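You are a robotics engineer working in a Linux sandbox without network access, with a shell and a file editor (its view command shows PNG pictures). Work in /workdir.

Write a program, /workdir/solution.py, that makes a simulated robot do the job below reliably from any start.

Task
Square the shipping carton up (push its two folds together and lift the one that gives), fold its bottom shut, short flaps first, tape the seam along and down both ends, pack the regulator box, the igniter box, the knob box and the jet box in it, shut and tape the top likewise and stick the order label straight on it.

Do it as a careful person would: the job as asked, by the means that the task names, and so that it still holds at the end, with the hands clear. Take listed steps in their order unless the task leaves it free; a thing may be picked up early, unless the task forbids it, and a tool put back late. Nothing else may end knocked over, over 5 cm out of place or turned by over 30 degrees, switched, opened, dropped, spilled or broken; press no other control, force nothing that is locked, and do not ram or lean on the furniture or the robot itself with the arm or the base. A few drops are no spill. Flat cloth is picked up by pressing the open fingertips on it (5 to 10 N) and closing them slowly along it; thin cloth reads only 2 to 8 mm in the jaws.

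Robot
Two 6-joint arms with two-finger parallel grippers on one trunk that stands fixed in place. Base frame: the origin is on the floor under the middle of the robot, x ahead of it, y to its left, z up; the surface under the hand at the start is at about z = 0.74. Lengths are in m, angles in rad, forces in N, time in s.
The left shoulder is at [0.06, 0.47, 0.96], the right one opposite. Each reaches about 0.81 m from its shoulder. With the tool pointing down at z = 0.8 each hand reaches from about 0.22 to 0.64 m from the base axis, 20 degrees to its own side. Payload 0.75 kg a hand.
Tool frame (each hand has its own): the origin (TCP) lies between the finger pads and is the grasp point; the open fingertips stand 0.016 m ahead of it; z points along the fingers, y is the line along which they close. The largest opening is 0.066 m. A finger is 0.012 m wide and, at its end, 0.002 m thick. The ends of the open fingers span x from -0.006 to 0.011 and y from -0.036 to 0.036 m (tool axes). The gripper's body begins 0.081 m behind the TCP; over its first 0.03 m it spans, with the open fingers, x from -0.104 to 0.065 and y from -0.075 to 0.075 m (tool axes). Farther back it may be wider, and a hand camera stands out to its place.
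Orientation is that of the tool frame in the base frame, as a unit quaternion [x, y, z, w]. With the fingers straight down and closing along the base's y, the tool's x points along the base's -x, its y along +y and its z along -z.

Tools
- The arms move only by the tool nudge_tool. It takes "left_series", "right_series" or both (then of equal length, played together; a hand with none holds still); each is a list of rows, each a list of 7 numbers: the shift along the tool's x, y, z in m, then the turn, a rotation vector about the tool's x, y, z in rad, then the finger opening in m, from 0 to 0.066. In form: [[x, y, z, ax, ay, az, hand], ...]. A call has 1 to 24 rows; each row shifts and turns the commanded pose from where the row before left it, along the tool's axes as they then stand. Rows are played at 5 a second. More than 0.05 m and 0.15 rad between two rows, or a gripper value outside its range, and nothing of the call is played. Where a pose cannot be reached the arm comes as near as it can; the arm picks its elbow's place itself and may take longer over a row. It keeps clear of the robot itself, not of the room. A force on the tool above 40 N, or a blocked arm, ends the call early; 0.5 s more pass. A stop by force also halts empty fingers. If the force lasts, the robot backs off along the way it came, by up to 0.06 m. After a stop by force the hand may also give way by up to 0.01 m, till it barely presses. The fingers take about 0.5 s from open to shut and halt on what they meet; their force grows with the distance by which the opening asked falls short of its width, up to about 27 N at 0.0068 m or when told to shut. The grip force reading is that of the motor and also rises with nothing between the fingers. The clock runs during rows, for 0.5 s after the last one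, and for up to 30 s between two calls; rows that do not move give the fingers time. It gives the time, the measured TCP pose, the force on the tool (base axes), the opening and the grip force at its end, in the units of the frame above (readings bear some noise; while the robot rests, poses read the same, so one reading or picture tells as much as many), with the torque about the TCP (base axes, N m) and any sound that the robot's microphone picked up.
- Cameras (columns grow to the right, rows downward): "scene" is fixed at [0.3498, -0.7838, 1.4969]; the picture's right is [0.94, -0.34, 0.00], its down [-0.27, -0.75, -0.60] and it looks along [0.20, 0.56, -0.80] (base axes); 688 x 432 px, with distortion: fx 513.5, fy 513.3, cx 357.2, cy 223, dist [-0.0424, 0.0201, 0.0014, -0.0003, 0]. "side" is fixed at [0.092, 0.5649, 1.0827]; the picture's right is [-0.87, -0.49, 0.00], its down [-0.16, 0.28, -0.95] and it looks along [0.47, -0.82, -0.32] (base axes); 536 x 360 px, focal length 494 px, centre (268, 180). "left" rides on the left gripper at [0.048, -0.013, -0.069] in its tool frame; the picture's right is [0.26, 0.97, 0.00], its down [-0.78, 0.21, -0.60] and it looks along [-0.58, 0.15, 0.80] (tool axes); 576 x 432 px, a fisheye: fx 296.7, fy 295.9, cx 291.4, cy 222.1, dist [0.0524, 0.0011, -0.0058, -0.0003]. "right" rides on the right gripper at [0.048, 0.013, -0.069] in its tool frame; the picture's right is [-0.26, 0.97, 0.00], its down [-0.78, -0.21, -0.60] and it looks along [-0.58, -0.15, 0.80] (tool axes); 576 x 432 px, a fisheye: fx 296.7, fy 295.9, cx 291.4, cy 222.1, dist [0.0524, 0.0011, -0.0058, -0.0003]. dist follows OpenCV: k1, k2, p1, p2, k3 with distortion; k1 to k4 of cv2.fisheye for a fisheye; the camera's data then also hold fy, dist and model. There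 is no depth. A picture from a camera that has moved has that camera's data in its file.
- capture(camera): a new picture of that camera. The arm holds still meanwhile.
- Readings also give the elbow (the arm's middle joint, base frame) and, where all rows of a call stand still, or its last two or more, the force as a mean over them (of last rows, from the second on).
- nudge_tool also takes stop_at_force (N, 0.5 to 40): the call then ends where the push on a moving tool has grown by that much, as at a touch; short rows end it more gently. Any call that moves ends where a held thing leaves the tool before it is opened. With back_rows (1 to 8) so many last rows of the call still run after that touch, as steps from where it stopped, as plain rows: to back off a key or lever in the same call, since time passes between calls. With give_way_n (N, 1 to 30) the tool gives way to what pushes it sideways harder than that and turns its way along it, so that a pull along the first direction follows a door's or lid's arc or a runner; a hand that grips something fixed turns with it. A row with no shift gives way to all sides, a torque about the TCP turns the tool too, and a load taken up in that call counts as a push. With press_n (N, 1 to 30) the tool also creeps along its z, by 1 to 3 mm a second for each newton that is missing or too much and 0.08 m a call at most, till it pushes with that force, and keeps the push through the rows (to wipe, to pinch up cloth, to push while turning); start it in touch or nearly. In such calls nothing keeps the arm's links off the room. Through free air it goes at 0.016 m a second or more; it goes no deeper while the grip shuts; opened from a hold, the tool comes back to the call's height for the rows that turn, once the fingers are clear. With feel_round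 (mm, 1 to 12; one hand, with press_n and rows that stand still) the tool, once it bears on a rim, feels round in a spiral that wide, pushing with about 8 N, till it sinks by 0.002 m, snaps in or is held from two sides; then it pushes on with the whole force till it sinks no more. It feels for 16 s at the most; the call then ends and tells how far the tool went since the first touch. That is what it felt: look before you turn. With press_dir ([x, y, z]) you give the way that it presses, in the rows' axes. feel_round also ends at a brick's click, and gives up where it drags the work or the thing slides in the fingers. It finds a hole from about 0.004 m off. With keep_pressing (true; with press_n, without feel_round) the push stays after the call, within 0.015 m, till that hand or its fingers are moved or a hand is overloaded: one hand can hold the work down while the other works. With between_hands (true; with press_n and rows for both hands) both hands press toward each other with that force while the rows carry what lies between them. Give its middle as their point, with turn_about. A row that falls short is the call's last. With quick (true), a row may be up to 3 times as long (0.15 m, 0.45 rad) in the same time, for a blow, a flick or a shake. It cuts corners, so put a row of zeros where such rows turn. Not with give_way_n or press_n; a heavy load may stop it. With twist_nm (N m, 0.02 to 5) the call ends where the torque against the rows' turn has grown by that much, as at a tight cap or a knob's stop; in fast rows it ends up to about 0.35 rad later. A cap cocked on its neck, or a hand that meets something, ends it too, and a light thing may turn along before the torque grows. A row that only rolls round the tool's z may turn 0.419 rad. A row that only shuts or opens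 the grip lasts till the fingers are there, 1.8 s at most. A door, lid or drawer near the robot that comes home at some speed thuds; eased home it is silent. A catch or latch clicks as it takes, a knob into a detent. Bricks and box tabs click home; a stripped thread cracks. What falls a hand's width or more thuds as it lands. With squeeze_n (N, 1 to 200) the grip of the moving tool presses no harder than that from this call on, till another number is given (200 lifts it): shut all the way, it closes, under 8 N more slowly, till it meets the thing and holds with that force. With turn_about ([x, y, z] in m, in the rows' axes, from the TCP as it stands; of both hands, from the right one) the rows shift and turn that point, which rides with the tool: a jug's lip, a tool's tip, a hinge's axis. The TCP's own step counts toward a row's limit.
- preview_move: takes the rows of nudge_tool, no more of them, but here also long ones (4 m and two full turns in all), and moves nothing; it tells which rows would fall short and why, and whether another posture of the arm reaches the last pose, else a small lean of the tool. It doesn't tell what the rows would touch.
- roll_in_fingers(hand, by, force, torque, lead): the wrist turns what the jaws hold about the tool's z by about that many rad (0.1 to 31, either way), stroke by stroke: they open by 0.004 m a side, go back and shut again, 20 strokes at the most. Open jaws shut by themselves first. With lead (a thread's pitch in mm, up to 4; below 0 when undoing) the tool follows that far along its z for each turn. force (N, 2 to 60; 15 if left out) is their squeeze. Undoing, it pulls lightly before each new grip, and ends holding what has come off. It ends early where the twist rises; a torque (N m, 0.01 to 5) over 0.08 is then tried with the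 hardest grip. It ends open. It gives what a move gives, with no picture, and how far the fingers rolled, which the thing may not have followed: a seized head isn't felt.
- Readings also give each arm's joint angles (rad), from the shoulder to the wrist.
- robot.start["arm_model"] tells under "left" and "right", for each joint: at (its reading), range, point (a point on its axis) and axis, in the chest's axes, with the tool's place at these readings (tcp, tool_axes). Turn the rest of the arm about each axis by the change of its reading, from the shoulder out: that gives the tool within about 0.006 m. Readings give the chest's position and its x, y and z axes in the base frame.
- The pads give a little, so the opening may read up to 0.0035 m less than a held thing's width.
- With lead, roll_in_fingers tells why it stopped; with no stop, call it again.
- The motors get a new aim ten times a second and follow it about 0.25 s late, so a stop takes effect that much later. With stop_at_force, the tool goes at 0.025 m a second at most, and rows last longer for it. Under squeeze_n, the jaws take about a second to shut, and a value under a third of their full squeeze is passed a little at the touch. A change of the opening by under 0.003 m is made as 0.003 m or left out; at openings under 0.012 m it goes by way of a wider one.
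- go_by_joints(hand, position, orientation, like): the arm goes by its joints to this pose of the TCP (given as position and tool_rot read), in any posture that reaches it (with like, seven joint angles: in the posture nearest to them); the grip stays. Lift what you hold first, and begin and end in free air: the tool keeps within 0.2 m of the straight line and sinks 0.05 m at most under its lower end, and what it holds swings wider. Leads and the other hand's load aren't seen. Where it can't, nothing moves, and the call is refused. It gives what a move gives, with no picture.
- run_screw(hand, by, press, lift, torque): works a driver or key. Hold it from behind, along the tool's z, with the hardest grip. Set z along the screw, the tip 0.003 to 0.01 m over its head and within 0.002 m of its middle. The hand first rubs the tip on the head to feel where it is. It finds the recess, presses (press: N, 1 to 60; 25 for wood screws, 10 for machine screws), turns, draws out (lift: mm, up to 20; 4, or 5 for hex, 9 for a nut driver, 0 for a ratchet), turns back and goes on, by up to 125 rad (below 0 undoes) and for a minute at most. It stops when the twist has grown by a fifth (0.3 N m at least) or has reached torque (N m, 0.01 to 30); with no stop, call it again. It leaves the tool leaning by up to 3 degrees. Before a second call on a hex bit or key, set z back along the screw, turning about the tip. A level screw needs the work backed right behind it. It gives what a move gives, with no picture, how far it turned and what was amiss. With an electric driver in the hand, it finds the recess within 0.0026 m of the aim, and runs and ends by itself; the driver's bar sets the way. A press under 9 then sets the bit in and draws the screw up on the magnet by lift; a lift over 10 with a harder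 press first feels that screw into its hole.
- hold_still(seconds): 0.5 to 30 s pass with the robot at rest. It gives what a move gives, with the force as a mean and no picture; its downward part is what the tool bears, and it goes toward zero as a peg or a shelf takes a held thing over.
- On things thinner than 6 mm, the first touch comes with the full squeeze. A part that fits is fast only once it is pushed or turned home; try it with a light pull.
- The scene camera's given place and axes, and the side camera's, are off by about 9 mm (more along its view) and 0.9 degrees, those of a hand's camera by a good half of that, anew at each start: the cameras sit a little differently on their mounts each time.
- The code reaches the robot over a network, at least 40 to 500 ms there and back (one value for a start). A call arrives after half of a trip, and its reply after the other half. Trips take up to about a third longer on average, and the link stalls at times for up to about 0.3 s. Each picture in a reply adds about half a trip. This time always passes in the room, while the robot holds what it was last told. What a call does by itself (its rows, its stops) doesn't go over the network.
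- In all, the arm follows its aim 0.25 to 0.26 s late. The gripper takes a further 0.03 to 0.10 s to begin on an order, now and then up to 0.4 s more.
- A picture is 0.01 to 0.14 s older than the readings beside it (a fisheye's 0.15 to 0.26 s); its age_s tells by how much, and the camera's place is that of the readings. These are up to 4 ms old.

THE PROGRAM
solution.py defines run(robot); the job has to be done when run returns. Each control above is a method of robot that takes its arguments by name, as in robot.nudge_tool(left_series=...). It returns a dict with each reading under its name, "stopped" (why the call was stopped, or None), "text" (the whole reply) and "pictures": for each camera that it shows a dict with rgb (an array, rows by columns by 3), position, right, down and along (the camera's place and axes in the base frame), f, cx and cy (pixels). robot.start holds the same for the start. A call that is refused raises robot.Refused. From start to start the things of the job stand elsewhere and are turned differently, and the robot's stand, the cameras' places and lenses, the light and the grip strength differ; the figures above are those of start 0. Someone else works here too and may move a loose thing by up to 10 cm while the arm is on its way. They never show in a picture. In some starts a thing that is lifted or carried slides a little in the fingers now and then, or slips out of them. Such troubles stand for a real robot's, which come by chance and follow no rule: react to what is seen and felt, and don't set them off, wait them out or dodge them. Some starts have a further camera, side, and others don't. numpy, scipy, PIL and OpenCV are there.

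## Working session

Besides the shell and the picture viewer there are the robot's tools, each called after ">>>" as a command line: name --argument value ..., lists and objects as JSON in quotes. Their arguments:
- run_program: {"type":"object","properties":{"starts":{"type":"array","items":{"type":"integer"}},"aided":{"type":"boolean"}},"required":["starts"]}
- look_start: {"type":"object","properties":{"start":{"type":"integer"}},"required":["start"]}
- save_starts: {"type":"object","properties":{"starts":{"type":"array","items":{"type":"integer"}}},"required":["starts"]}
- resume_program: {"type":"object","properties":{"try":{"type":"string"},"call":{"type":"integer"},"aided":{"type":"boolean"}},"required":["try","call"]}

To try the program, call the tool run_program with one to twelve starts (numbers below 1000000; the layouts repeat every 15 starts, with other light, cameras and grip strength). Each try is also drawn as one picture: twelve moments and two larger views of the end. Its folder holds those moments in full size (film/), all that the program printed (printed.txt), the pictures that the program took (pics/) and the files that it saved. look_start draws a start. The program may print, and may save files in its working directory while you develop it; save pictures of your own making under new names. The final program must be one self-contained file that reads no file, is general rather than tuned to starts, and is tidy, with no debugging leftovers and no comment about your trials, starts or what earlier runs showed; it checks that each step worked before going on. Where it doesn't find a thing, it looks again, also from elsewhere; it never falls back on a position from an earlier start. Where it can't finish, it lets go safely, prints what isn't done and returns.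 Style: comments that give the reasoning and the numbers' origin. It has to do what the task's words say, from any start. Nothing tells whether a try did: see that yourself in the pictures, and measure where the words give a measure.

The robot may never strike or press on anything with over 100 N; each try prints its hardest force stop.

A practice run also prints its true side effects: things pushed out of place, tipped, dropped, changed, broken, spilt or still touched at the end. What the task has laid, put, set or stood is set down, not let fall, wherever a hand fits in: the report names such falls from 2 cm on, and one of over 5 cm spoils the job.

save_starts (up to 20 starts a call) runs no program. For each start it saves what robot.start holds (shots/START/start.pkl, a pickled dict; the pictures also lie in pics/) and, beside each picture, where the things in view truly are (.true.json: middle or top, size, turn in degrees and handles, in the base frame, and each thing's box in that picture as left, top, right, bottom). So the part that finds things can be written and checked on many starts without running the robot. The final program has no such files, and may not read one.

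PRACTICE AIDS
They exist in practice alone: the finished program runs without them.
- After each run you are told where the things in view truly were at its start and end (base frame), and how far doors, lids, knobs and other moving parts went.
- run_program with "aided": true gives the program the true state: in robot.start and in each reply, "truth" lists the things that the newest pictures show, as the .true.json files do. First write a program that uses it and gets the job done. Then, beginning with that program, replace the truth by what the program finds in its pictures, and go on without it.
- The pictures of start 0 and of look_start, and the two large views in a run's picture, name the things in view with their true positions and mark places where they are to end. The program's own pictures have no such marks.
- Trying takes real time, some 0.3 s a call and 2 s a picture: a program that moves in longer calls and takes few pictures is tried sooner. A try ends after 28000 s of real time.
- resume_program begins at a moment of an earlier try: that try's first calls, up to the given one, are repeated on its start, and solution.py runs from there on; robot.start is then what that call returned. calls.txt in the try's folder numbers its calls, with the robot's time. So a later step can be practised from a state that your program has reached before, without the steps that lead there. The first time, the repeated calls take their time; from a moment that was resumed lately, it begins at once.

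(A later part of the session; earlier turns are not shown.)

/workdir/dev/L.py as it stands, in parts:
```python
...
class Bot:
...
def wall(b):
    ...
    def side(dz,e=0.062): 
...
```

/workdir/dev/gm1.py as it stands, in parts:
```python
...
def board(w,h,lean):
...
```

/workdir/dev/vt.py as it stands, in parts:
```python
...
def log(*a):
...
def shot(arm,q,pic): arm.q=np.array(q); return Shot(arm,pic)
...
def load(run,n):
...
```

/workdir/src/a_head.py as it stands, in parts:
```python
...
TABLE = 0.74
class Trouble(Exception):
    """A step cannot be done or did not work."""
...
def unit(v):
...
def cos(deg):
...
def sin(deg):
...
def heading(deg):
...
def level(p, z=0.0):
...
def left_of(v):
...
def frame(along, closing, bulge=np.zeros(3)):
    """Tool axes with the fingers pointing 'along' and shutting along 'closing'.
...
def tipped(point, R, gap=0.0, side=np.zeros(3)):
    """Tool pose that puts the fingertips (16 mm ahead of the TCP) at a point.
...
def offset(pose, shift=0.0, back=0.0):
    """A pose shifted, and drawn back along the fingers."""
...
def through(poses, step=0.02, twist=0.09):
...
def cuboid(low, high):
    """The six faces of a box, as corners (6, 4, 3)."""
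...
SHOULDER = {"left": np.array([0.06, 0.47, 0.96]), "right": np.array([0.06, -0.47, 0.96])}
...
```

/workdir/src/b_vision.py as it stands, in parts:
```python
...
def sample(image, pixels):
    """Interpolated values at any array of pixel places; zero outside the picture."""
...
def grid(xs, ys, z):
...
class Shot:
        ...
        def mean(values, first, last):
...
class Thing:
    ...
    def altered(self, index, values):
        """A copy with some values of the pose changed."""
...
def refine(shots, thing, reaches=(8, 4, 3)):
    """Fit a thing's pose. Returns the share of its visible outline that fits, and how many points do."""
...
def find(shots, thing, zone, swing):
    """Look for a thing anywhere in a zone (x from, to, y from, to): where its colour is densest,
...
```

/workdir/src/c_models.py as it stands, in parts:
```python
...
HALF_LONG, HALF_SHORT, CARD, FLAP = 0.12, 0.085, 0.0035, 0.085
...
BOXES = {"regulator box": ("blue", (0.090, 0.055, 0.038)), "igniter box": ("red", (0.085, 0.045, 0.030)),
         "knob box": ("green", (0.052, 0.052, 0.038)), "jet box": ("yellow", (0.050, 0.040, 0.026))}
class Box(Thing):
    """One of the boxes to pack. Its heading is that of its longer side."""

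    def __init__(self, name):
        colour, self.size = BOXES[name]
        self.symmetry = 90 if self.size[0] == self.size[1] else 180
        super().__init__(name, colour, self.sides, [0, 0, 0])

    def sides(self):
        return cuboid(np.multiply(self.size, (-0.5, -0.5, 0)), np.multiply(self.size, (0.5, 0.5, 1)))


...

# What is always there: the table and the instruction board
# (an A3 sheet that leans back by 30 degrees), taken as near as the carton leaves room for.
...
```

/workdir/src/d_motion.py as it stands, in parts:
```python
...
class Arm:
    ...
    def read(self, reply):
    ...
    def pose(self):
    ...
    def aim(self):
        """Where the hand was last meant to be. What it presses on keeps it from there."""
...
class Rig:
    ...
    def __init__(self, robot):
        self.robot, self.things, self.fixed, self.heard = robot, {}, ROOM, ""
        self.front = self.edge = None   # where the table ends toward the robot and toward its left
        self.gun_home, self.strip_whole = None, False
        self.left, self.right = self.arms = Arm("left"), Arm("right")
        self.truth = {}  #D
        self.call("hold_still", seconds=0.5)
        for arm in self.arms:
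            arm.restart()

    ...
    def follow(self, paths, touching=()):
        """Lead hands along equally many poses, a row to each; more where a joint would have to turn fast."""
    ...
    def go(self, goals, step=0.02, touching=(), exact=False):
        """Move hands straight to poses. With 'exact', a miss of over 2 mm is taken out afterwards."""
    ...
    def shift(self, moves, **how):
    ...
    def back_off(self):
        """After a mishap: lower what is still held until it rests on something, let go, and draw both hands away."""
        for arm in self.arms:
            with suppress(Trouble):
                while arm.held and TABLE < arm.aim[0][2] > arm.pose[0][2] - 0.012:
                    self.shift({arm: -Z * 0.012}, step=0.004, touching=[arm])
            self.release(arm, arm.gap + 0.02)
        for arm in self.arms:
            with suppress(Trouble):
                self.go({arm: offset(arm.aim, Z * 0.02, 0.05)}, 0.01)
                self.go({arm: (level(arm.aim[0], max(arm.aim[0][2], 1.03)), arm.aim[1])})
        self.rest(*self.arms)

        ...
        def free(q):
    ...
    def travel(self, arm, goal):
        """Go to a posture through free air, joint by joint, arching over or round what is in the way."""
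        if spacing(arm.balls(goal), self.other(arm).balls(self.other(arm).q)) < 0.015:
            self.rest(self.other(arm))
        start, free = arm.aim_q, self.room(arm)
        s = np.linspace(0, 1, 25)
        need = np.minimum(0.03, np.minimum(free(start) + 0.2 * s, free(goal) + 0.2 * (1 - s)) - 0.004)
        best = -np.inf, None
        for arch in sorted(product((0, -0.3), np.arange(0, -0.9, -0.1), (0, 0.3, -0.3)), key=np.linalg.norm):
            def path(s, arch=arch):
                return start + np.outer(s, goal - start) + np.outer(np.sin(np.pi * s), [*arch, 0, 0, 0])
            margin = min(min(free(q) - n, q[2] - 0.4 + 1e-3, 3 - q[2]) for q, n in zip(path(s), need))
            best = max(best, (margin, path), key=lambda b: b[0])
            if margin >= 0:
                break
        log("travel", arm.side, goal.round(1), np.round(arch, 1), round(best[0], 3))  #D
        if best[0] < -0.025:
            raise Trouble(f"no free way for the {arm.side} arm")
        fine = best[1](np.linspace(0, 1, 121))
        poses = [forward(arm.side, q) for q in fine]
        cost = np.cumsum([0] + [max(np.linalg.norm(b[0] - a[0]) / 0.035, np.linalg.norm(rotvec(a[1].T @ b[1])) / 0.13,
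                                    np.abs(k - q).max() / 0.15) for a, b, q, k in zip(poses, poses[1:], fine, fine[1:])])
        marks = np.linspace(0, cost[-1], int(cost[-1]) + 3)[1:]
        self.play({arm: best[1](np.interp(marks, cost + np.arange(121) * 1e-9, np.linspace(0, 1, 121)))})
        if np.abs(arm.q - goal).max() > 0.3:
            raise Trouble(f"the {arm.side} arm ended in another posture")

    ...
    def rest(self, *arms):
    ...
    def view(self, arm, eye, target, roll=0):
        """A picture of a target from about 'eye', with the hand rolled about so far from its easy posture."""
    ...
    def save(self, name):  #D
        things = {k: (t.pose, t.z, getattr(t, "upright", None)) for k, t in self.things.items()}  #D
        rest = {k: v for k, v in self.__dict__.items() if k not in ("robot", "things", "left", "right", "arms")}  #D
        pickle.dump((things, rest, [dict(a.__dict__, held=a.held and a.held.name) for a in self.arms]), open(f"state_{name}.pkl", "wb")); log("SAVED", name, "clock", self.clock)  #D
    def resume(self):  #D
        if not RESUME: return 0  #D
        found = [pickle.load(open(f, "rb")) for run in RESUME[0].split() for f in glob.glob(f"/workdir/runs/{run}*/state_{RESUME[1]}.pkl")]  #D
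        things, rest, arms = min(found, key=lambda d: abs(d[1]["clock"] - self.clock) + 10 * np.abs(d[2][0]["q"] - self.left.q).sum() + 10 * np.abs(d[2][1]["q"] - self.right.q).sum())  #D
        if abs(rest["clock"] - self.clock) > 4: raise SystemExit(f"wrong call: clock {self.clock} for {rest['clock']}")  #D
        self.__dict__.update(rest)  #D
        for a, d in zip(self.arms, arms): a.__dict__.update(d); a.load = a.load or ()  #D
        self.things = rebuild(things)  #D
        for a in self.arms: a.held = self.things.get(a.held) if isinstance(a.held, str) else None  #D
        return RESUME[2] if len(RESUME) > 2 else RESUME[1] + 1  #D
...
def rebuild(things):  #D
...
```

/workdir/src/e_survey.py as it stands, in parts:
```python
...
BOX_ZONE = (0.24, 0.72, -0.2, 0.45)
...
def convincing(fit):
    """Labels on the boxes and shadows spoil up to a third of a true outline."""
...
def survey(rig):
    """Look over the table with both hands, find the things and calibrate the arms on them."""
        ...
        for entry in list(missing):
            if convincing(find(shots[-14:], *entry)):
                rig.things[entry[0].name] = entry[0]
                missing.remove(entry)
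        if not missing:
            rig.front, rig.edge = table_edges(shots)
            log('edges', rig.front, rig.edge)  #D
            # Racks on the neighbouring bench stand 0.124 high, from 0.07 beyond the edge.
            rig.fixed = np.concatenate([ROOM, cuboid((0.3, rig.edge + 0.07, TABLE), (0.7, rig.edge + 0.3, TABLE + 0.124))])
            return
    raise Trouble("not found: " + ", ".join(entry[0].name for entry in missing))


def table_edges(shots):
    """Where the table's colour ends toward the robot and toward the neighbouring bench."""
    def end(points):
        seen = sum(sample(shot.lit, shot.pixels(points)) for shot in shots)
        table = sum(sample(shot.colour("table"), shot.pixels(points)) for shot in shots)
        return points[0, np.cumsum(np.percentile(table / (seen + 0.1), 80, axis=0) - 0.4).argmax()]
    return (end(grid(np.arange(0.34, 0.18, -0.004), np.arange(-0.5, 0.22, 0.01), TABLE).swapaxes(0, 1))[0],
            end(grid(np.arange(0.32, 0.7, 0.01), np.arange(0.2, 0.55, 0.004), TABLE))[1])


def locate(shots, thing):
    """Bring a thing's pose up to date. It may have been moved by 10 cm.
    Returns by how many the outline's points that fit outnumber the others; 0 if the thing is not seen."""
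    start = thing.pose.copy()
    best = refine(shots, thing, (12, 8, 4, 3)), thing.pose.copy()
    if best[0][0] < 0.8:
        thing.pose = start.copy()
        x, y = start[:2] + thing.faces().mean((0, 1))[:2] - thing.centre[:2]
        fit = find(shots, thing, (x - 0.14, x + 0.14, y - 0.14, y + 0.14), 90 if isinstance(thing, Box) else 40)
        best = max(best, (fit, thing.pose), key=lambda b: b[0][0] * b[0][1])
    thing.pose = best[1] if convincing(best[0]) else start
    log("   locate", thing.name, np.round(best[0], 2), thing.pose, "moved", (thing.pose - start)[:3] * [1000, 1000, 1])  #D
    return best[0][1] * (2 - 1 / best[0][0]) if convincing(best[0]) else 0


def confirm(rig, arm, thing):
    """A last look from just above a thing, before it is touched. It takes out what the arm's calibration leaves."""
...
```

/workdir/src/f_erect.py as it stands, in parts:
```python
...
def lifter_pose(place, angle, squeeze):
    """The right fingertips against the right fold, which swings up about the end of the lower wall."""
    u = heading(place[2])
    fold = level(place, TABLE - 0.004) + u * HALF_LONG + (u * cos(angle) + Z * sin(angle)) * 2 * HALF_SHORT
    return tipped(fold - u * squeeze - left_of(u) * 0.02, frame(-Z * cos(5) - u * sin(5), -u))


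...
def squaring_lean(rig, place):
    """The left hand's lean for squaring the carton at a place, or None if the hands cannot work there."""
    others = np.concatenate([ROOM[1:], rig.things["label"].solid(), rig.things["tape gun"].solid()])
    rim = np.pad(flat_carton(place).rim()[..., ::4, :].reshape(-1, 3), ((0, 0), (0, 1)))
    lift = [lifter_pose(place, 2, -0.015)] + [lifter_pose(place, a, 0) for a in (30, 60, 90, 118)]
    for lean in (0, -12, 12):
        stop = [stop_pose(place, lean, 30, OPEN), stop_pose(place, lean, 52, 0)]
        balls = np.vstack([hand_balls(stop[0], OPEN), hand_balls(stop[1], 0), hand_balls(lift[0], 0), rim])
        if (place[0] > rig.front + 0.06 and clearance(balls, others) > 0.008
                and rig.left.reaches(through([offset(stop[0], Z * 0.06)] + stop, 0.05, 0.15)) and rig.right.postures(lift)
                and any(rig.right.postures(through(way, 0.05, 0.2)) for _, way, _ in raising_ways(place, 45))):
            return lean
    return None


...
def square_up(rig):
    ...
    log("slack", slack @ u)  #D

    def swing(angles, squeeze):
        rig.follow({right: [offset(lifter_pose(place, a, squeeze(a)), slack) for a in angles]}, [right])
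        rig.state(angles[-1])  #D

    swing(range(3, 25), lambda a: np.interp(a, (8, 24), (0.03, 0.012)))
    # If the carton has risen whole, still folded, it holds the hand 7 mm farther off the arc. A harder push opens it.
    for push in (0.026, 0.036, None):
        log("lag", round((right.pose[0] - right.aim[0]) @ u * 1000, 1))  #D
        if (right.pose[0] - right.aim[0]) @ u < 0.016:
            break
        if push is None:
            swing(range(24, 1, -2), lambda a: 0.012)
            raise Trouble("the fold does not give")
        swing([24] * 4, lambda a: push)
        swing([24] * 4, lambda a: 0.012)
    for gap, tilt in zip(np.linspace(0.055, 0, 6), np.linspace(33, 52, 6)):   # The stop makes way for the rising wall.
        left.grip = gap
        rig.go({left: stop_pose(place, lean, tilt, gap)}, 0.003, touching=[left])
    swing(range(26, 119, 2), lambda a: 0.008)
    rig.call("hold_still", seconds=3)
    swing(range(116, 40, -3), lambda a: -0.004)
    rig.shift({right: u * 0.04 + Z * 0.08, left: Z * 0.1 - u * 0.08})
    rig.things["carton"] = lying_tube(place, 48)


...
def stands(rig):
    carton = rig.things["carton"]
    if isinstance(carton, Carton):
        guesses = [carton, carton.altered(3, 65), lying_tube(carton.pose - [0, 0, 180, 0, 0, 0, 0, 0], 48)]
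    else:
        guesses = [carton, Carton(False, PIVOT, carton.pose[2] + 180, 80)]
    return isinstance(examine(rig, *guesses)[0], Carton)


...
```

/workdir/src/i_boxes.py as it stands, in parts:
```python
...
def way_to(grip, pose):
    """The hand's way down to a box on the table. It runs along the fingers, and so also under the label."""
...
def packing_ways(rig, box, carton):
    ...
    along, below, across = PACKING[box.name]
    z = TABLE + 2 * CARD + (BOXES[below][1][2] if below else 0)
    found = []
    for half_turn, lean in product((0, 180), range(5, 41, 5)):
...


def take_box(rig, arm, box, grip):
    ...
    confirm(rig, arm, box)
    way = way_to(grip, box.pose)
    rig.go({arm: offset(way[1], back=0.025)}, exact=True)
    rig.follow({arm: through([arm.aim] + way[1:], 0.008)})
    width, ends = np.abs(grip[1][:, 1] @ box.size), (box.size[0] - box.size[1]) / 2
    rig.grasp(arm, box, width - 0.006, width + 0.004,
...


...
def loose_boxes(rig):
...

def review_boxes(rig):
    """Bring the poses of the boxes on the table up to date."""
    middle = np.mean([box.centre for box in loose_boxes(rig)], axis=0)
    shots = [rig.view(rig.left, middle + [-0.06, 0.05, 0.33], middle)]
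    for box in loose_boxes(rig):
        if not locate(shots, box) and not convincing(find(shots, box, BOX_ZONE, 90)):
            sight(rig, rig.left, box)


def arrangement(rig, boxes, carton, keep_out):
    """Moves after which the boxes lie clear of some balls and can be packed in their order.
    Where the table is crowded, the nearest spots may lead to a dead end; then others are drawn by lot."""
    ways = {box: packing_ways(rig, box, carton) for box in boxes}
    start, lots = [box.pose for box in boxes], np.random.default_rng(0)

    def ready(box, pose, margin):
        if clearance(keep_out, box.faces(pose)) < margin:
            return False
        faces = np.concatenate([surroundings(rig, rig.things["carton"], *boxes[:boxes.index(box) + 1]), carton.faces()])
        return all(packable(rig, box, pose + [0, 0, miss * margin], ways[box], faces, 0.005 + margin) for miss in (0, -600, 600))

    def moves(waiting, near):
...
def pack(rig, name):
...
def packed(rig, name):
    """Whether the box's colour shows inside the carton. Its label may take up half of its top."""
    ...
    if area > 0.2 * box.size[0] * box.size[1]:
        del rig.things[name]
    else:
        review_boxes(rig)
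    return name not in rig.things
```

```bash
cd /workdir && python3 - <<'E'
import re
def sub(f,a,b,n=1):
    s=open(f).read(); assert s.count(a)>=1,(f,a); assert n==0 or s.count(a)==n,(f,a,s.count(a)); open(f,'w').write(s.replace(a,b))
# --- travel / back_off
f='src/d_motion.py'
sub(f,"margin = min(min(free(q) - n, q[2] - 0.4 + 1e-3, 3 - q[2]) for q, n in zip(path(s), need))","margin = min(min(free(q) - n, q[2] - straightest, 3 - q[2]) for q, n in zip(path(s), need))")
sub(f,"        s = np.linspace(0, 1, 25)\n","        s, straightest = np.linspace(0, 1, 25), min(0.4, start[2], goal[2]) - 0.001\n")
sub(f,"""                self.go({arm: (level(arm.aim[0], max(arm.aim[0][2], 1.03)), arm.aim[1])})
""","""                out = level(arm.aim[0] - SHOULDER[arm.side])
                self.shift({arm: Z * max(1.03 - arm.aim[0][2], 0) - unit(out) * max(np.linalg.norm(out) - 0.52, 0)})
""")
sub(f,'self.robot, self.things, self.fixed, self.heard = robot, {}, ROOM, ""','self.robot, self.things, self.packed, self.fixed, self.heard = robot, {}, {}, ROOM, ""')
# --- board
f='src/c_models.py'
s=open(f).read(); i=s.index("# What is always there"); 
s=s[:i]+'''def board(x, y, course):
    """The instruction board, an A3 sheet that leans back by 30 degrees, from the middle of its foot."""
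    foot, half, up = np.array([x, y, TABLE]), heading(course + 90) * 0.21, (heading(course) * sin(30) + Z * cos(30)) * 0.297
    return np.array([foot - half, foot + half, foot + half + up, foot - half + up])


# The table top, and the board as near as the flat carton leaves room for; survey() finds its true place.
ROOM = np.array([[[0.2, -1, TABLE], [1, -1, TABLE], [1, 1, TABLE], [0.2, 1, TABLE]], board(0.64, -0.25, 0)])


'''
open(f,'w').write(s)
sub(f,'''    """One of the boxes to pack. Its heading is that of its longer side."""

    def __init__(self, name):
        colour, self.size = BOXES[name]
''','''    """One of the boxes to pack. Its heading is that of its longer side; 'up' tells which of its measures is upright."""

    def __init__(self, name, up=2):
        colour, measures = BOXES[name]
        self.size = (*np.delete(measures, up), measures[up])
''')
f='src/e_survey.py'
sub(f,"""            rig.fixed = np.concatenate([ROOM, cuboid((0.3, rig.edge + 0.07, TABLE), (0.7, rig.edge + 0.3, TABLE + 0.124))])
""","""            racks = cuboid((0.3, rig.edge + 0.07, TABLE), (0.7, rig.edge + 0.3, TABLE + 0.124))
            rig.fixed = np.array([ROOM[0], find_board(shots), *racks])
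""")
s=open(f).read(); i=s.index("def table_edges"); j=s.index("def locate")
s=s[:i]+'''def poll(shots, colour, points):
    """For each point: in what share of the shots that show it, it has a colour."""
    pixels = [shot.pixels(points) for shot in shots]
    return (sum(sample(shot.colour(colour), p) for shot, p in zip(shots, pixels))
            / (sum(sample(shot.lit, p) for shot, p in zip(shots, pixels)) + 0.1))


def table_edges(shots):
    """Where the table's colour ends toward the robot and toward the neighbouring bench."""
    def end(points):
        return points[0, np.cumsum(np.percentile(poll(shots, "table", points), 80, axis=0) - 0.4).argmax()]
    return (end(grid(np.arange(0.34, 0.18, -0.004), np.arange(-0.5, 0.22, 0.01), TABLE).swapaxes(0, 1))[0],
            end(grid(np.arange(0.32, 0.7, 0.01), np.arange(0.2, 0.55, 0.004), TABLE))[1])


def find_board(shots):
    """The instruction board's foot is the line on the table with paper behind it and none before it."""
    places = np.array(list(product(np.arange(0.62, 0.86, 0.008), np.arange(-0.4, -0.1, 0.02), range(-24, 25, 3))))
    ahead = np.array([heading(course) for course in places[:, 2]])[:, None] * 0.008
    foot = np.array([np.linspace(*board(*place)[:2], 15) for place in places])
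    contrast = (poll(shots, "paper", foot + ahead) - poll(shots, "paper", foot - ahead)).mean(1)
    log("board", places[contrast.argmax()], contrast.max())  #D
    return board(*places[contrast.argmax()]) if contrast.max() > 0.3 else ROOM[1]


def merit(fit):
    """By how many the outline's points that fit outnumber the others; 0 if that does not convince."""
    return fit[1] * (2 - 1 / fit[0]) if convincing(fit) else 0


'''+s[j:]
open(f,'w').write(s)
sub(f,'''    """Bring a thing's pose up to date. It may have been moved by 10 cm.
    Returns by how many the outline's points that fit outnumber the others; 0 if the thing is not seen."""''','''    """Bring a thing's pose up to date; it may have been moved by 10 cm. Returns the merit of the fit."""''')
sub(f,"    return best[0][1] * (2 - 1 / best[0][0]) if convincing(best[0]) else 0\n\n\ndef confirm","    return merit(best[0])\n\n\ndef confirm")
# --- square_up
f='src/f_erect.py'
sub(f,"np.concatenate([ROOM[1:], rig.things","np.concatenate([rig.fixed[1:], rig.things")
sub(f,'''swings up about the end of the lower wall."""
    u = heading(place[2])
    fold = level(place, TABLE - 0.004) + u * HALF_LONG + (u * cos(angle) + Z * sin(angle)) * 2 * HALF_SHORT
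    return tipped(fold - u * squeeze - left_of(u) * 0.02, frame(-Z * cos(5) - u * sin(5), -u))''','''swings up about the end of the lower wall.
    Past the top they move down that wall, or they would slide over the fold."""
    u, drop = heading(place[2]), np.interp(angle, (70, 112), (0, 0.05))
    fold = level(place, TABLE - 0.004) + u * HALF_LONG + (u * cos(angle) + Z * sin(angle)) * 2 * HALF_SHORT
    return tipped(fold - u * squeeze - left_of(u) * 0.02 - Z * drop, frame(-Z * cos(5) - u * sin(5), -u))''')
sub(f,"for a in (30, 60, 90, 118)]","for a in (30, 60, 90, 112)]")
sub(f,"for push in (0.026, 0.036, None):","for push in (0.036, 0.05, None):")
sub(f,"swing(range(26, 119, 2), lambda a: 0.008)","swing(range(26, 113, 2), lambda a: 0.008)")
sub(f,"swing(range(116, 40, -3), lambda a: -0.004)","swing(range(110, 40, -3), lambda a: -0.004)")
sub(f,"guesses = [carton, carton.altered(3, 65), lying_tube","guesses = [carton, carton.altered(3, 65), carton.altered(3, 50), lying_tube")
# --- boxes
f='src/i_boxes.py'
sub(f,'''    z = TABLE + 2 * CARD + (BOXES[below][1][2] if below else 0)
''','''    z = TABLE + 2 * CARD + ({**rig.things, **rig.packed}[below].size[2] if below else 0)
''')
sub(f,'''    way = way_to(grip, box.pose)
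    rig.go({arm: offset(way[1], back=0.025)}, exact=True)
    rig.follow({arm: through([arm.aim] + way[1:], 0.008)})
''','''    # The widest box leaves 5 mm on each side. A finger that lands on its top would tip it over as the jaws shut.
    for aside in (0, 0.004, -0.004):
        way = [offset(pose, pose[1][:, 1] * aside) for pose in way_to(grip, box.pose)]
        rig.go({arm: offset(way[1], back=0.018)}, exact=True)
        rig.follow({arm: through([arm.aim] + way[1:], 0.006)})
        if arm.pose[0][2] < way[2][0][2] + 0.008:
            break
        rig.shift({arm: Z * 0.02})
    else:
        raise Trouble(f"the fingers do not get round the {box.name}")
''')
s=open(f).read(); i=s.index("def review_boxes"); j=s.index("def arrangement")
s=s[:i]+'''def review_boxes(rig):
    """Bring the boxes on the table up to date. One that has slipped may lie on another side, if that fits much better."""
    middle = np.mean([box.centre for box in loose_boxes(rig)], axis=0)
    shots = [rig.view(rig.left, middle + [-0.06, 0.05, 0.33], middle)]
    for box in loose_boxes(rig):
        was = box.pose.copy()
        if locate(shots, box) and np.linalg.norm((box.pose - was)[:2]) < 0.006 and refine(shots, box)[0] > 0.7:
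            continue
        guesses, views = [Box(box.name, up) for up in range(3)], list(shots)
        for eye in ([-0.16, -0.02, 0.26], [-0.02, 0.16, 0.26], [0, 0, 0.4]):
            views.append(rig.view(rig.left, box.centre + eye, box.centre))
            merits = [merit(find(views, guess, BOX_ZONE, 90)) * (1.2 if guess.size == box.size else 1) for guess in guesses]
            log("   sides", box.name, np.round(merits))  #D
            if max(merits):
                rig.things[box.name] = guesses[np.argmax(merits)]
                break
        else:
            raise Trouble(f"the {box.name} is not to be seen")


'''+s[j:]
open(f,'w').write(s)
sub(f,"        del rig.things[name]\n","        rig.packed[name] = rig.things.pop(name)\n")
sub(f,"    return name not in rig.things","    return name in rig.packed")
f='src/d_motion.py'
sub(f,'''rest = {k: v for k, v in self.__dict__.items() if k not in ("robot", "things", "left", "right", "arms")}  #D''','''rest = {k: v for k, v in self.__dict__.items() if k not in ("robot", "things", "left", "right", "arms", "packed")}; rest["done"] = list(self.packed)  #D''')
sub(f,'''        self.things = rebuild(things)  #D''','''        self.things = rebuild(things); self.packed = {n: Box(n) for n in BOXES if n not in self.things}  #D''')
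E
grep -n "ROOM" src/*.py dev/*.py | grep -v "^src/c_models"; dev/cfg None 99 dev/gs.py; cat dev/vt.py | head -30
cat > /tmp/t.py <<'E'
exec(open('/workdir/dev/vt.py').read())
for run in sys.argv[1:]:
    ref=pickle.load(open(f'/workdir/runs/{run}/state_0.pkl','rb'))[2]; shots=[]
    for n in range(1,15):
        s,things,T=load(run,n); a=ref[s.arm.side=='right']; s.arm.offset,s.arm.mount_error,s.arm.table_tone=a['offset'],a['mount_error'],a['table_tone']; shots.append(s)
    t=time.time(); b=find_board(shots); print(run,b[:2,:2].round(3).tolist(),round(time.time()-t,1))
E
cd /tmp && python3 /tmp/t.py 062_start8 062_start9 062_start10 062_start11 062_start12 062_start13 062_start14 090_start0 090_start3; cat /tmp/log.txt
```

```text
src/d_motion.py:150:        self.robot, self.things, self.packed, self.fixed, self.heard = robot, {}, {}, ROOM, ""
src/e_survey.py:68:            rig.fixed = np.array([ROOM[0], find_board(shots), *racks])
src/e_survey.py:95:    return board(*places[contrast.argmax()]) if contrast.max() > 0.3 else ROOM[1]
dev/mk2.py:18:        rig.front,rig.edge=EDGE.get(n,(0.255,0.35)); rig.fixed=np.concatenate([g['ROOM'],g['cuboid']((0.3,rig.edge+0.07,0.74),(0.7,rig.edge+0.3,0.864))]); rig.rest(*rig.arms)
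"""offline helpers"""
import sys,json,os,glob
for f in sorted(glob.glob('/workdir/src/[a-y]_*.py')): exec(compile(open(f).read(),f,'exec'))
def log(*a):
    if VERB: print(*a)
VERB=False
def shot(arm,q,pic): arm.q=np.array(q); return Shot(arm,pic)
def draw(s,things,sc=0.48):
    im=np.clip(s.rgb[...,::-1],0,255).astype(np.uint8).copy()
    for t in things:
        i,px,nr=s.outline(t)
        if len(i)<8: continue
        off,cl=s.edges(t,px,nr,3)
        for a,g in zip(px,(cl>0.2)&(np.abs(off)<2)): cv2.circle(im,tuple(a.round().astype(int)),1,(0,255,0) if g else (255,0,255),-1)
    return cv2.resize(im,None,fx=sc,fy=sc,interpolation=cv2.INTER_AREA)
def sheet(ims,cols):
    ims=list(ims)
    while len(ims)%cols: ims.append(ims[0]*0)
    cv2.imwrite('/tmp/m.png',np.vstack([np.hstack(ims[i:i+cols]) for i in range(0,len(ims),cols)]))
def true_pose(T,t):
    k={'label':'order label','tape gun':'red tape gun'}.get(t.name,t.name); v=T[k]; yaw=v['yaw']+(90 if 'box' in k or 'label' in k else 0)
    return np.array([*v['centre'][:2],yaw])
def err(T,t):
    e=t.pose[:3]-true_pose(T,t); e[2]=wrap(e[2],90 if t.name=='knob box' else 180); return (e*[1000,1000,1]).round(1)
class Replay:
    """gives a run's stored shots in turn"""
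    def __init__(s,run):
        s.files=sorted(glob.glob(f'/workdir/runs/{run}/shot_*.pkl')); s.things={}; s.left,s.right=s.arms=Arm('left'),Arm('right'); s.T={}; s.shots=[]
    def rest(s,*a): pass
    def view(s,arm,*a):
062_start8 [[0.699, -0.347], [0.765, 0.067]] 0.6
062_start9 [[0.708, -0.45], [0.708, -0.03]] 0.5
062_start10 [[0.633, -0.35], [0.655, 0.07]] 0.5
062_start11 [[0.716, -0.55], [0.716, -0.13]] 0.6
062_start12 [[0.611, -0.427], [0.677, -0.013]] 0.6
062_start13 [[0.773, -0.48], [0.643, -0.08]] 0.5
062_start14 [[0.673, -0.41], [0.695, 0.01]] 0.6
090_start0 [[0.758, -0.469], [0.802, -0.051]] 0.6
090_start3 [[0.708, -0.45], [0.708, -0.03]] 0.5
travel left [-0.1 -0.5  1.7  0.   1.3  0. ] [0. 0. 0.] 0.129
5 l [0.364 0.501 1.2  ] miss [-2.  0. -0.] [-0. -0. -0.] F [0 0 0] g 66.0  
travel right [ 0.6  0.1  1.2 -0.1  1.8 -0.6] [0. 0. 0.] 0.207
8 r [ 0.39  -0.269  1.118] miss [-2. -1. 10.] [ 1. -1.  0.] F [0 0 0] g 66.0  
shot 1 right [ 0.61  0.11  1.24 -0.13  1.79 -0.63]
travel right [-0.2  0.2  1.3  0.   1.6 -0. ] [0. 0. 0.] 0.216
12 r [ 0.469 -0.539  1.055] miss [  1.  -1. -17.] [-0.  2. -1.] F [0 0 0] g 66.0  
shot 2 right [-0.17  0.19  1.34  0.01  1.62 -0.03]
travel right [-0.3  0.5  1.1  0.3  1.8 -1.8] [0. 0. 0.] 0.177
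17 r [ 0.502 -0.53   0.998] miss [ 1. -1.  5.] [-0. -1.  0.] F [0 0 0] g 66.0  
shot 3 right [-0.27  0.51  1.11  0.31  1.81 -1.83]
travel right [-0.8 -0.1  2.3  0.9  1.4 -0.4] [0. 0. 0.] 0.142
23 r [ 0.335 -0.537  0.962] miss [-2.  1.  3.] [-1. -0. -1.] F [0 0 0] g 66.0  
shot 4 right [-0.79 -0.08  2.27  0.87  1.35 -0.42]
travel right [0.1 0.2 1.6 0.6 1.4 1.6] [0. 0. 0.] 0.143
28 r [ 0.465 -0.341  1.012] miss [ 0.  2. -4.] [-0.  1.  1.] F [0 0 0] g 66.0  
shot 5 right [0.06 0.18 1.6  0.57 1.37 1.56]
travel right [ 1.   0.2  1.5 -0.4  1.3  2.9] [0. 0. 0.] 0.203
32 r [ 0.364 -0.15   1.014] miss [0. 3. 0.] [ 0. -1.  0.] F [0 0 0] g 66.0  
shot 6 right [ 0.99  0.19  1.54 -0.43  1.31  2.87]
travel right [ 0.7  0.5  1.   0.3  1.5 -0.2] [0. 0. 0.] 0.212
39 r [ 0.416 -0.074  1.021] miss [ 1. -3.  0.] [-0.  0. -0.] F [0 0 0] g 66.0  
shot 7 right [ 0.74  0.52  0.98  0.26  1.49 -0.19]
travel right [-0.1 -0.5  1.7  0.   1.3  0. ] [0. 0. 0.] 0.228
44 r [ 0.361 -0.503  1.203] miss [-5. -2.  2.] [-0. -1. -0.] F [0 0 0] g 66.0  
travel left [ 0.8  0.3  1.  -0.2  1.8 -0.6] [0. 0. 0.] 0.284
48 l [0.39  0.16  1.086] miss [ 2. -3. -3.] [ 0.  1. -0.] F [0 0 0] g 66.0  
shot 8 left [ 0.82  0.37  0.99 -0.17  1.8  -0.63]
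travel left [ 0.3  0.4  1.3  0.3  1.4 -1.8] [0. 0. 0.] 0.203
52 l [0.482 0.275 1.004] miss [-2.  3. 13.] [-1. -2.  0.] F [0 0 0] g 66.0  
shot 9 left [ 0.29  0.32  1.37  0.35  1.41 -1.82]
travel left [ 0.3 -0.2  2.3  0.7  0.9 -0.4] [0. 0. 0.] 0.172
56 l [0.34  0.283 0.969] miss [-0.  1. -5.] [0. 1. 1.] F [0 0 0] g 66.0  
shot 10 left [ 0.28 -0.22  2.27  0.74  0.88 -0.41]
travel left [0.3 0.4 1.4 0.6 1.3 1.6] [0. 0. 0.] 0.168
62 l [0.47  0.199 0.989] miss [ 1. -4. -7.] [ 1.  1. -1.] F [0 0 0] g 66.0  
shot 11 left [0.36 0.39 1.38 0.61 1.32 1.56]
travel left [ 1.1  0.3  1.4 -0.4  1.2  2.9] [0. 0. 0.] 0.188
66 l [0.349 0.088 1.022] miss [-2.  2. 13.] [-2. -1. -0.] F [0 0 0] g 66.0  
shot 12 left [ 1.08  0.24  1.45 -0.41  1.22  2.89]
travel left [ 1.   0.4  1.   0.1  1.4 -0.4] [0. 0. 0.] 0.206
73 l [0.363 0.007 1.042] miss [  4.  -3. -15.] [1. 1. 0.] F [0 0 0] g 66.0  
shot 13 left [ 0.97  0.49  0.97  0.06  1.37 -0.4 ]
travel left [ 0.7  0.7  0.7  0.3  1.5 -1.3] [0. 0. 0.] 0.213
77 l [0.469 0.051 1.004] miss [-0.  1.  1.] [-0. -0. -0.] F [0 0 0] g 66.0  
shot 14 left [ 0.7   0.72  0.7   0.29  1.5  -1.32]
travel left [-0.1 -0.5  1.7  0.   1.3  0. ] [0. 0. 0.] 0.213
82 l [0.361 0.502 1.203] miss [-5.  1.  2.] [ 0. -1.  1.] F [0 0 0] g 66.0  
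```

```bash
cd /workdir && rm -f /tmp/log.txt; python3 dev/mk2.py '[0,13]' 99 'XXXX' 2>&1 | tail -5
```

```text
                  ~~~~~~^^^^^^^^^^^^^^^^^^^^^^^^^^^^^^^^^^^^^^^^^^^^^^^^^^^^^^^^^^^^
  File "solution.py", line 408, in adjust
    index, pixels, normals = shot.outline(thing)
                             ^^^^^^^^^^^^
AttributeError: 'S' object has no attribute 'outline'
```

>>> run_program --starts '[0,3,8,12]' --aided true

```text
start 0: the program ran to its end; ended at 526 s after 236 calls; force stops 0; side effects: none; picture: runs/091_start0/film.png
truly, at the start (base frame, m): shipping carton middle [0.57, -0.259, 0.742], turned -93.0 degrees; regulator box middle [0.443, 0.027, 0.759], turned 161.0 degrees; shipping carton inside top [0.526, -0.256, 0.828], turned -93.0 degrees; igniter box middle [0.352, 0.095, 0.755], turned -6.0 degrees; knob box middle [0.566, -0.071, 0.759], turned -98.0 degrees; jet box middle [0.452, 0.194, 0.753], turned 140.0 degrees; order label middle [0.542, 0.068, 0.815], turned -92.0 degrees; shipping carton left bottom flap middle [0.482, -0.219, 0.749], turned to 0.0 degrees (shut 90.0, open 0.0); shipping carton front bottom flap middle [0.476, -0.254, 0.742], turned to 0.0 degrees (shut 90.0, open 0.0); shipping carton left wall middle [0.572, -0.224, 0.749], turned to 2.0 degrees (shut 90.0, open 0.0); shipping carton back bottom flap middle [0.467, -0.423, 0.752], turned to 0.0 degrees (shut 90.0, open 0.0); label feeder middle [0.568, 0.068, 0.777], turned -92.0 degrees; shipping carton right bottom flap middle [0.469, -0.459, 0.745], turned to -0.0 degrees (shut 90.0, open 0.0); shipping carton back wall middle [0.561, -0.428, 0.752], turned to 178.0 degrees (shut 90.0, open 0.0); shipping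 carton left top flap middle [0.662, -0.229, 0.749], turned to 0.0 degrees (shut 90.0, open 0.0); shipping carton front top flap middle [0.664, -0.264, 0.742], turned to 0.0 degrees (shut 90.0, open 0.0)
truly, at the end (base frame, m): shipping carton middle [0.48, -0.426, 0.742], turned -77.0 degrees; regulator box middle [0.531, 0.214, 0.759], turned -179.0 degrees; shipping carton inside top [0.437, -0.436, 0.828], turned -77.0 degrees; igniter box middle [0.35, 0.181, 0.755], turned 1.0 degrees; knob box middle [0.622, 0.184, 0.759], turned 151.0 degrees; jet box middle [0.452, 0.194, 0.753], turned 140.0 degrees; order label middle [0.542, 0.068, 0.815], turned -92.0 degrees; shipping carton back bottom flap middle [0.39, -0.451, 0.915], turned to 0.0 degrees (shut 90.0, open 0.0); shipping carton back wall middle [0.481, -0.431, 0.915], turned to 91.7 degrees (shut 90.0, open 0.0); shipping carton back top flap middle [0.573, -0.41, 0.915], turned to 0.0 degrees (shut 90.0, open 0.0); shipping carton right bottom flap middle [0.42, -0.567, 0.828], turned to -0.0 degrees (shut 90.0, open 0.0); shipping carton right wall middle [0.508, -0.547, 0.829], turned to 88.3 degrees (shut 90.0, open 0.0); shipping carton left bottom flap middle [0.366, -0.33, 0.829], turned to 0.3 degrees (shut 90.0, open 0.0); shipping carton left wall middle [0.454, -0.309, 0.829], turned to 88.3 degrees (shut 90.0, open 0.0); shipping carton right top flap middle [0.595, -0.527, 0.828], turned to -0.0 degrees (shut 90.0, open 0.0); rack post middle [0.539, 0.393, 0.806], turned -90.0 degrees
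truly, parts that move: shipping carton left bottom flap turns from 90 (shut) to 0 (open) degrees: 0 at the start, 0 to 0.4 on the way, 0.3 at the end; shipping carton front bottom flap turns from 90 (shut) to 0 (open) degrees: 0 at the start, 0 to 1 on the way, 1 at the end; shipping carton left wall turns from 90 (shut) to 0 (open) degrees: 2 at the start, 2 to 135 on the way, 88.3 at the end; shipping carton back bottom flap turns from 90 (shut) to 0 (open) degrees: 0 at the start, 0 to 0 on the way, 0 at the end; shipping carton right bottom flap turns from 90 (shut) to 0 (open) degrees: -0 at the start, -0 to -0 on the way, -0 at the end; shipping carton back wall turns from 90 (shut) to 0 (open) degrees: 178 at the start, 45 to 178 on the way, 91.7 at the end; shipping carton left top flap turns from 90 (shut) to 0 (open) degrees: 0 at the start, 0 to 0 on the way, 0 at the end; shipping carton front top flap turns from 90 (shut) to 0 (open) degrees: 0 at the start, 0 to 0.5 on the way, 0.5 at the end
Mishap in 'square the carton': the carton cannot be slid within reach
again: square the carton
Gave up: the carton is not to be made out. Not done: square the carton; stand it bottom up; place it for taping; fold the short bottom flaps; shut and tape the bottom; turn the carton over; place it for packing; open its top wide; pack the regulator box; pack the igniter box; pack the knob box; pack the jet box; place it for taping again; fold the short top flaps; shut and tape the top; stick the label on

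start 3: the program ran to its end; ended at 401 s after 198 calls; force stops 0; side effects: none; picture: runs/091_start3/film.png
truly, at the start (base frame, m): shipping carton middle [0.454, -0.134, 0.742], turned -90.0 degrees; regulator box middle [0.306, 0.097, 0.759], turned -164.0 degrees; shipping carton inside top [0.409, -0.134, 0.828], turned -90.0 degrees; igniter box middle [0.399, 0.242, 0.755], turned -28.0 degrees; knob box middle [0.455, 0.037, 0.759], turned 141.0 degrees; jet box middle [0.523, 0.246, 0.753], turned -146.0 degrees; order label middle [0.574, 0.142, 0.815], turned -90.0 degrees; shipping carton front bottom flap middle [0.36, -0.134, 0.742], turned to 0.0 degrees (shut 90.0, open 0.0); shipping carton left bottom flap middle [0.364, -0.098, 0.749], turned to 0.0 degrees (shut 90.0, open 0.0); shipping carton back bottom flap middle [0.36, -0.303, 0.752], turned to 0.0 degrees (shut 90.0, open 0.0); shipping carton left wall middle [0.454, -0.098, 0.749], turned to 2.0 degrees (shut 90.0, open 0.0); shipping carton back wall middle [0.454, -0.303, 0.752], turned to 178.0 degrees (shut 90.0, open 0.0); shipping carton right bottom flap middle [0.364, -0.339, 0.745], turned to -0.0 degrees (shut 90.0, open 0.0); shipping carton right wall middle [0.454, -0.339, 0.745], turned to 2.0 degrees (shut 90.0, open 0.0); shipping carton front top flap middle [0.548, -0.134, 0.742], turned to 0.0 degrees (shut 90.0, open 0.0); shipping carton left top flap middle [0.544, -0.098, 0.749], turned to 0.0 degrees (shut 90.0, open 0.0)
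truly, at the end (base frame, m): regulator box middle [0.31, 0.179, 0.759], turned 0.0 degrees; shipping carton inside top [0.45, -0.326, 0.828], turned -69.0 degrees; igniter box middle [0.399, 0.242, 0.755], turned -28.0 degrees; knob box middle [0.461, 0.168, 0.759], turned -150.0 degrees; jet box middle [0.52, 0.241, 0.753], turned -90.0 degrees; order label middle [0.574, 0.142, 0.815], turned -90.0 degrees; shipping carton back bottom flap middle [0.406, -0.35, 0.915], turned to 0.0 degrees (shut 90.0, open 0.0); shipping carton back wall middle [0.494, -0.316, 0.915], turned to 92.4 degrees (shut 90.0, open 0.0); shipping carton right bottom flap middle [0.452, -0.459, 0.828], turned to 0.2 degrees (shut 90.0, open 0.0); shipping carton right wall middle [0.536, -0.427, 0.829], turned to 87.6 degrees (shut 90.0, open 0.0); shipping carton back top flap middle [0.581, -0.283, 0.915], turned to 0.1 degrees (shut 90.0, open 0.0); rack post middle [0.489, 0.443, 0.806], turned -90.0 degrees; brass thumb nut middle [0.36, 0.493, 0.761], turned -90.0 degrees; brass thumb nut middle [0.416, 0.493, 0.761], turned -90.0 degrees; brass thumb nut middle [0.304, 0.493, 0.761], turned -90.0 degrees
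truly, parts that move: shipping carton front bottom flap turns from 90 (shut) to 0 (open) degrees: 0 at the start, 0 to 0.7 on the way, 0.6 at the end; shipping carton left bottom flap turns from 90 (shut) to 0 (open) degrees: 0 at the start, 0 to 0.4 on the way, 0.1 at the end; shipping carton back bottom flap turns from 90 (shut) to 0 (open) degrees: 0 at the start, 0 to 0 on the way, 0 at the end; shipping carton left wall turns from 90 (shut) to 0 (open) degrees: 2 at the start, 2 to 135 on the way, 87.6 at the end; shipping carton back wall turns from 90 (shut) to 0 (open) degrees: 178 at the start, 45 to 178 on the way, 92.4 at the end; shipping carton right bottom flap turns from 90 (shut) to 0 (open) degrees: -0 at the start, -0 to 0.3 on the way, 0.2 at the end; shipping carton right wall turns from 90 (shut) to 0 (open) degrees: 2 at the start, 2 to 135 on the way, 87.6 at the end; shipping carton front top flap turns from 90 (shut) to 0 (open) degrees: 0 at the start, 0 to 1.3 on the way, 1.3 at the end
Mishap in 'square the carton': the fold does not give
again: square the carton
Gave up: the carton is not to be made out. Not done: square the carton; stand it bottom up; place it for taping; fold the short bottom flaps; shut and tape the bottom; turn the carton over; place it for packing; open its top wide; pack the regulator box; pack the igniter box; pack the knob box; pack the jet box; place it for taping again; fold the short top flaps; shut and tape the top; stick the label on

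start 8: the program ran to its end; ended at 254 s after 128 calls; force stops 0; side effects: none; picture: runs/091_start8/film.png
truly, at the start (base frame, m): shipping carton middle [0.439, -0.166, 0.742], turned -84.0 degrees; regulator box middle [0.401, 0.112, 0.759], turned -75.0 degrees; shipping carton inside top [0.395, -0.171, 0.828], turned -84.0 degrees; igniter box middle [0.501, 0.209, 0.755], turned 177.0 degrees; knob box middle [0.501, 0.091, 0.759], turned -97.0 degrees; jet box middle [0.434, 0.291, 0.753], turned -87.0 degrees; order label middle [0.668, 0.168, 0.815], turned -108.0 degrees; shipping carton left wall middle [0.436, -0.132, 0.749], turned to 2.0 degrees (shut 90.0, open 0.0); shipping carton left bottom flap middle [0.346, -0.14, 0.749], turned to 0.0 degrees (shut 90.0, open 0.0); shipping carton front bottom flap middle [0.346, -0.176, 0.742], turned to 0.0 degrees (shut 90.0, open 0.0); shipping carton left top flap middle [0.525, -0.123, 0.749], turned to 0.0 degrees (shut 90.0, open 0.0); shipping carton back wall middle [0.456, -0.336, 0.752], turned to 178.0 degrees (shut 90.0, open 0.0); shipping carton front top flap middle [0.532, -0.157, 0.742], turned to 0.0 degrees (shut 90.0, open 0.0); shipping carton back bottom flap middle [0.363, -0.345, 0.752], turned to 0.0 degrees (shut 90.0, open 0.0); shipping carton right wall middle [0.459, -0.371, 0.745], turned to 2.0 degrees (shut 90.0, open 0.0); shipping carton right bottom flap middle [0.37, -0.379, 0.745], turned to -0.0 degrees (shut 90.0, open 0.0)
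truly, at the end (base frame, m): shipping carton middle [0.453, -0.367, 0.742], turned -76.0 degrees; regulator box middle [0.404, 0.166, 0.759], turned -90.0 degrees; shipping carton inside top [0.41, -0.378, 0.828], turned -76.0 degrees; igniter box middle [0.501, 0.209, 0.755], turned 177.0 degrees; knob box middle [0.54, 0.107, 0.759], turned -60.0 degrees; jet box middle [0.434, 0.291, 0.753], turned -87.0 degrees; order label middle [0.668, 0.168, 0.815], turned -108.0 degrees; shipping carton back bottom flap middle [0.363, -0.396, 0.915], turned to 0.0 degrees (shut 90.0, open 0.0); shipping carton back wall middle [0.454, -0.373, 0.915], turned to 92.1 degrees (shut 90.0, open 0.0); shipping carton back top flap middle [0.545, -0.35, 0.915], turned to 0.0 degrees (shut 90.0, open 0.0); shipping carton right bottom flap middle [0.396, -0.51, 0.828], turned to -0.0 degrees (shut 90.0, open 0.0); shipping carton right wall middle [0.483, -0.488, 0.829], turned to 87.9 degrees (shut 90.0, open 0.0); shipping carton right top flap middle [0.571, -0.466, 0.828], turned to -0.0 degrees (shut 90.0, open 0.0); rack post middle [0.539, 0.493, 0.806], turned -90.0 degrees; shipping carton left bottom flap middle [0.337, -0.274, 0.829], turned to 0.0 degrees (shut 90.0, open 0.0); brass thumb nut middle [0.354, 0.493, 0.761], turned -90.0 degrees
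truly, parts that move: shipping carton left wall turns from 90 (shut) to 0 (open) degrees: 2 at the start, 2 to 135 on the way, 87.9 at the end; shipping carton left bottom flap turns from 90 (shut) to 0 (open) degrees: 0 at the start, 0 to 0 on the way, 0 at the end; shipping carton front bottom flap turns from 90 (shut) to 0 (open) degrees: 0 at the start, 0 to 0.3 on the way, 0.3 at the end; shipping carton left top flap turns from 90 (shut) to 0 (open) degrees: 0 at the start, 0 to 0 on the way, 0 at the end; shipping carton back wall turns from 90 (shut) to 0 (open) degrees: 178 at the start, 45 to 178 on the way, 92.1 at the end; shipping carton front top flap turns from 90 (shut) to 0 (open) degrees: 0 at the start, 0 to 1.3 on the way, 1.3 at the end; shipping carton back bottom flap turns from 90 (shut) to 0 (open) degrees: 0 at the start, 0 to 0 on the way, 0 at the end; shipping carton right wall turns from 90 (shut) to 0 (open) degrees: 2 at the start, 2 to 135 on the way, 87.9 at the end
Gave up: the carton is not to be made out. Not done: square the carton; stand it bottom up; place it for taping; fold the short bottom flaps; shut and tape the bottom; turn the carton over; place it for packing; open its top wide; pack the regulator box; pack the igniter box; pack the knob box; pack the jet box; place it for taping again; fold the short top flaps; shut and tape the top; stick the label on

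start 12: the program ran to its end; ended at 203 s after 69 calls; force stops 0; side effects: none; picture: runs/091_start12/film.png
truly, at the start (base frame, m): shipping carton middle [0.383, -0.103, 0.742], turned -81.0 degrees; regulator box middle [0.384, 0.077, 0.759], turned -101.0 degrees; shipping carton inside top [0.339, -0.11, 0.828], turned -81.0 degrees; igniter box middle [0.414, 0.276, 0.755], turned -82.0 degrees; knob box middle [0.55, 0.029, 0.759], turned 5.0 degrees; jet box middle [0.409, 0.191, 0.753], turned -116.0 degrees; order label middle [0.572, 0.134, 0.815], turned -88.0 degrees; shipping carton left wall middle [0.377, -0.068, 0.749], turned to 2.0 degrees (shut 90.0, open 0.0); shipping carton left bottom flap middle [0.289, -0.082, 0.749], turned to 0.0 degrees (shut 90.0, open 0.0); shipping carton front bottom flap middle [0.29, -0.118, 0.742], turned to 0.0 degrees (shut 90.0, open 0.0); shipping carton left top flap middle [0.466, -0.054, 0.749], turned to 0.0 degrees (shut 90.0, open 0.0); shipping carton front top flap middle [0.476, -0.088, 0.742], turned to 0.0 degrees (shut 90.0, open 0.0); shipping carton back wall middle [0.41, -0.27, 0.752], turned to 178.0 degrees (shut 90.0, open 0.0); shipping carton back bottom flap middle [0.318, -0.285, 0.752], turned to 0.0 degrees (shut 90.0, open 0.0); shipping carton back top flap middle [0.503, -0.255, 0.752], turned to 0.0 degrees (shut 90.0, open 0.0); label feeder middle [0.598, 0.135, 0.777], turned -88.0 degrees
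truly, at the end (base frame, m): shipping carton middle [0.383, -0.103, 0.742], turned -81.0 degrees; regulator box middle [0.384, 0.077, 0.759], turned -101.0 degrees; shipping carton inside top [0.339, -0.11, 0.828], turned -81.0 degrees; igniter box middle [0.414, 0.276, 0.755], turned -82.0 degrees; knob box middle [0.55, 0.029, 0.759], turned 5.0 degrees; jet box middle [0.409, 0.191, 0.753], turned -116.0 degrees; order label middle [0.572, 0.134, 0.815], turned -88.0 degrees; rack post middle [0.489, 0.493, 0.806], turned -90.0 degrees; rack post middle [0.489, 0.443, 0.806], turned -90.0 degrees; brass thumb nut middle [0.36, 0.493, 0.761], turned -90.0 degrees; brass thumb nut middle [0.416, 0.493, 0.761], turned -90.0 degrees; brass thumb nut middle [0.304, 0.493, 0.761], turned -90.0 degrees; short burner tube middle [0.39, 0.564, 0.749], turned -89.0 degrees; parts board middle [0.399, 0.469, 0.753], turned -90.0 degrees
truly, parts that move: shipping carton left wall turns from 90 (shut) to 0 (open) degrees: 2 at the start, 2 to 2 on the way, 2 at the end; shipping carton left bottom flap turns from 90 (shut) to 0 (open) degrees: 0 at the start, 0 to 0 on the way, 0 at the end; shipping carton front bottom flap turns from 90 (shut) to 0 (open) degrees: 0 at the start, 0 to 0 on the way, 0 at the end; shipping carton left top flap turns from 90 (shut) to 0 (open) degrees: 0 at the start, 0 to 0 on the way, 0 at the end; shipping carton front top flap turns from 90 (shut) to 0 (open) degrees: 0 at the start, 0 to 0 on the way, 0 at the end; shipping carton back wall turns from 90 (shut) to 0 (open) degrees: 178 at the start, 178 to 178 on the way, 178 at the end; shipping carton back bottom flap turns from 90 (shut) to 0 (open) degrees: 0 at the start, 0 to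 0 on the way, 0 at the end; shipping carton back top flap turns from 90 (shut) to 0 (open) degrees: 0 at the start, 0 to 0 on the way, 0 at the end
Mishap in 'make room': the boxes cannot be laid ready
Gave up: the boxes cannot be laid ready. Not done: make room; square the carton; stand it bottom up; place it for taping; fold the short bottom flaps; shut and tape the bottom; turn the carton over; place it for packing; open its top wide; pack the regulator box; pack the igniter box; pack the knob box; pack the jet box; place it for taping again; fold the short top flaps; shut and tape the top; stick the label on
```

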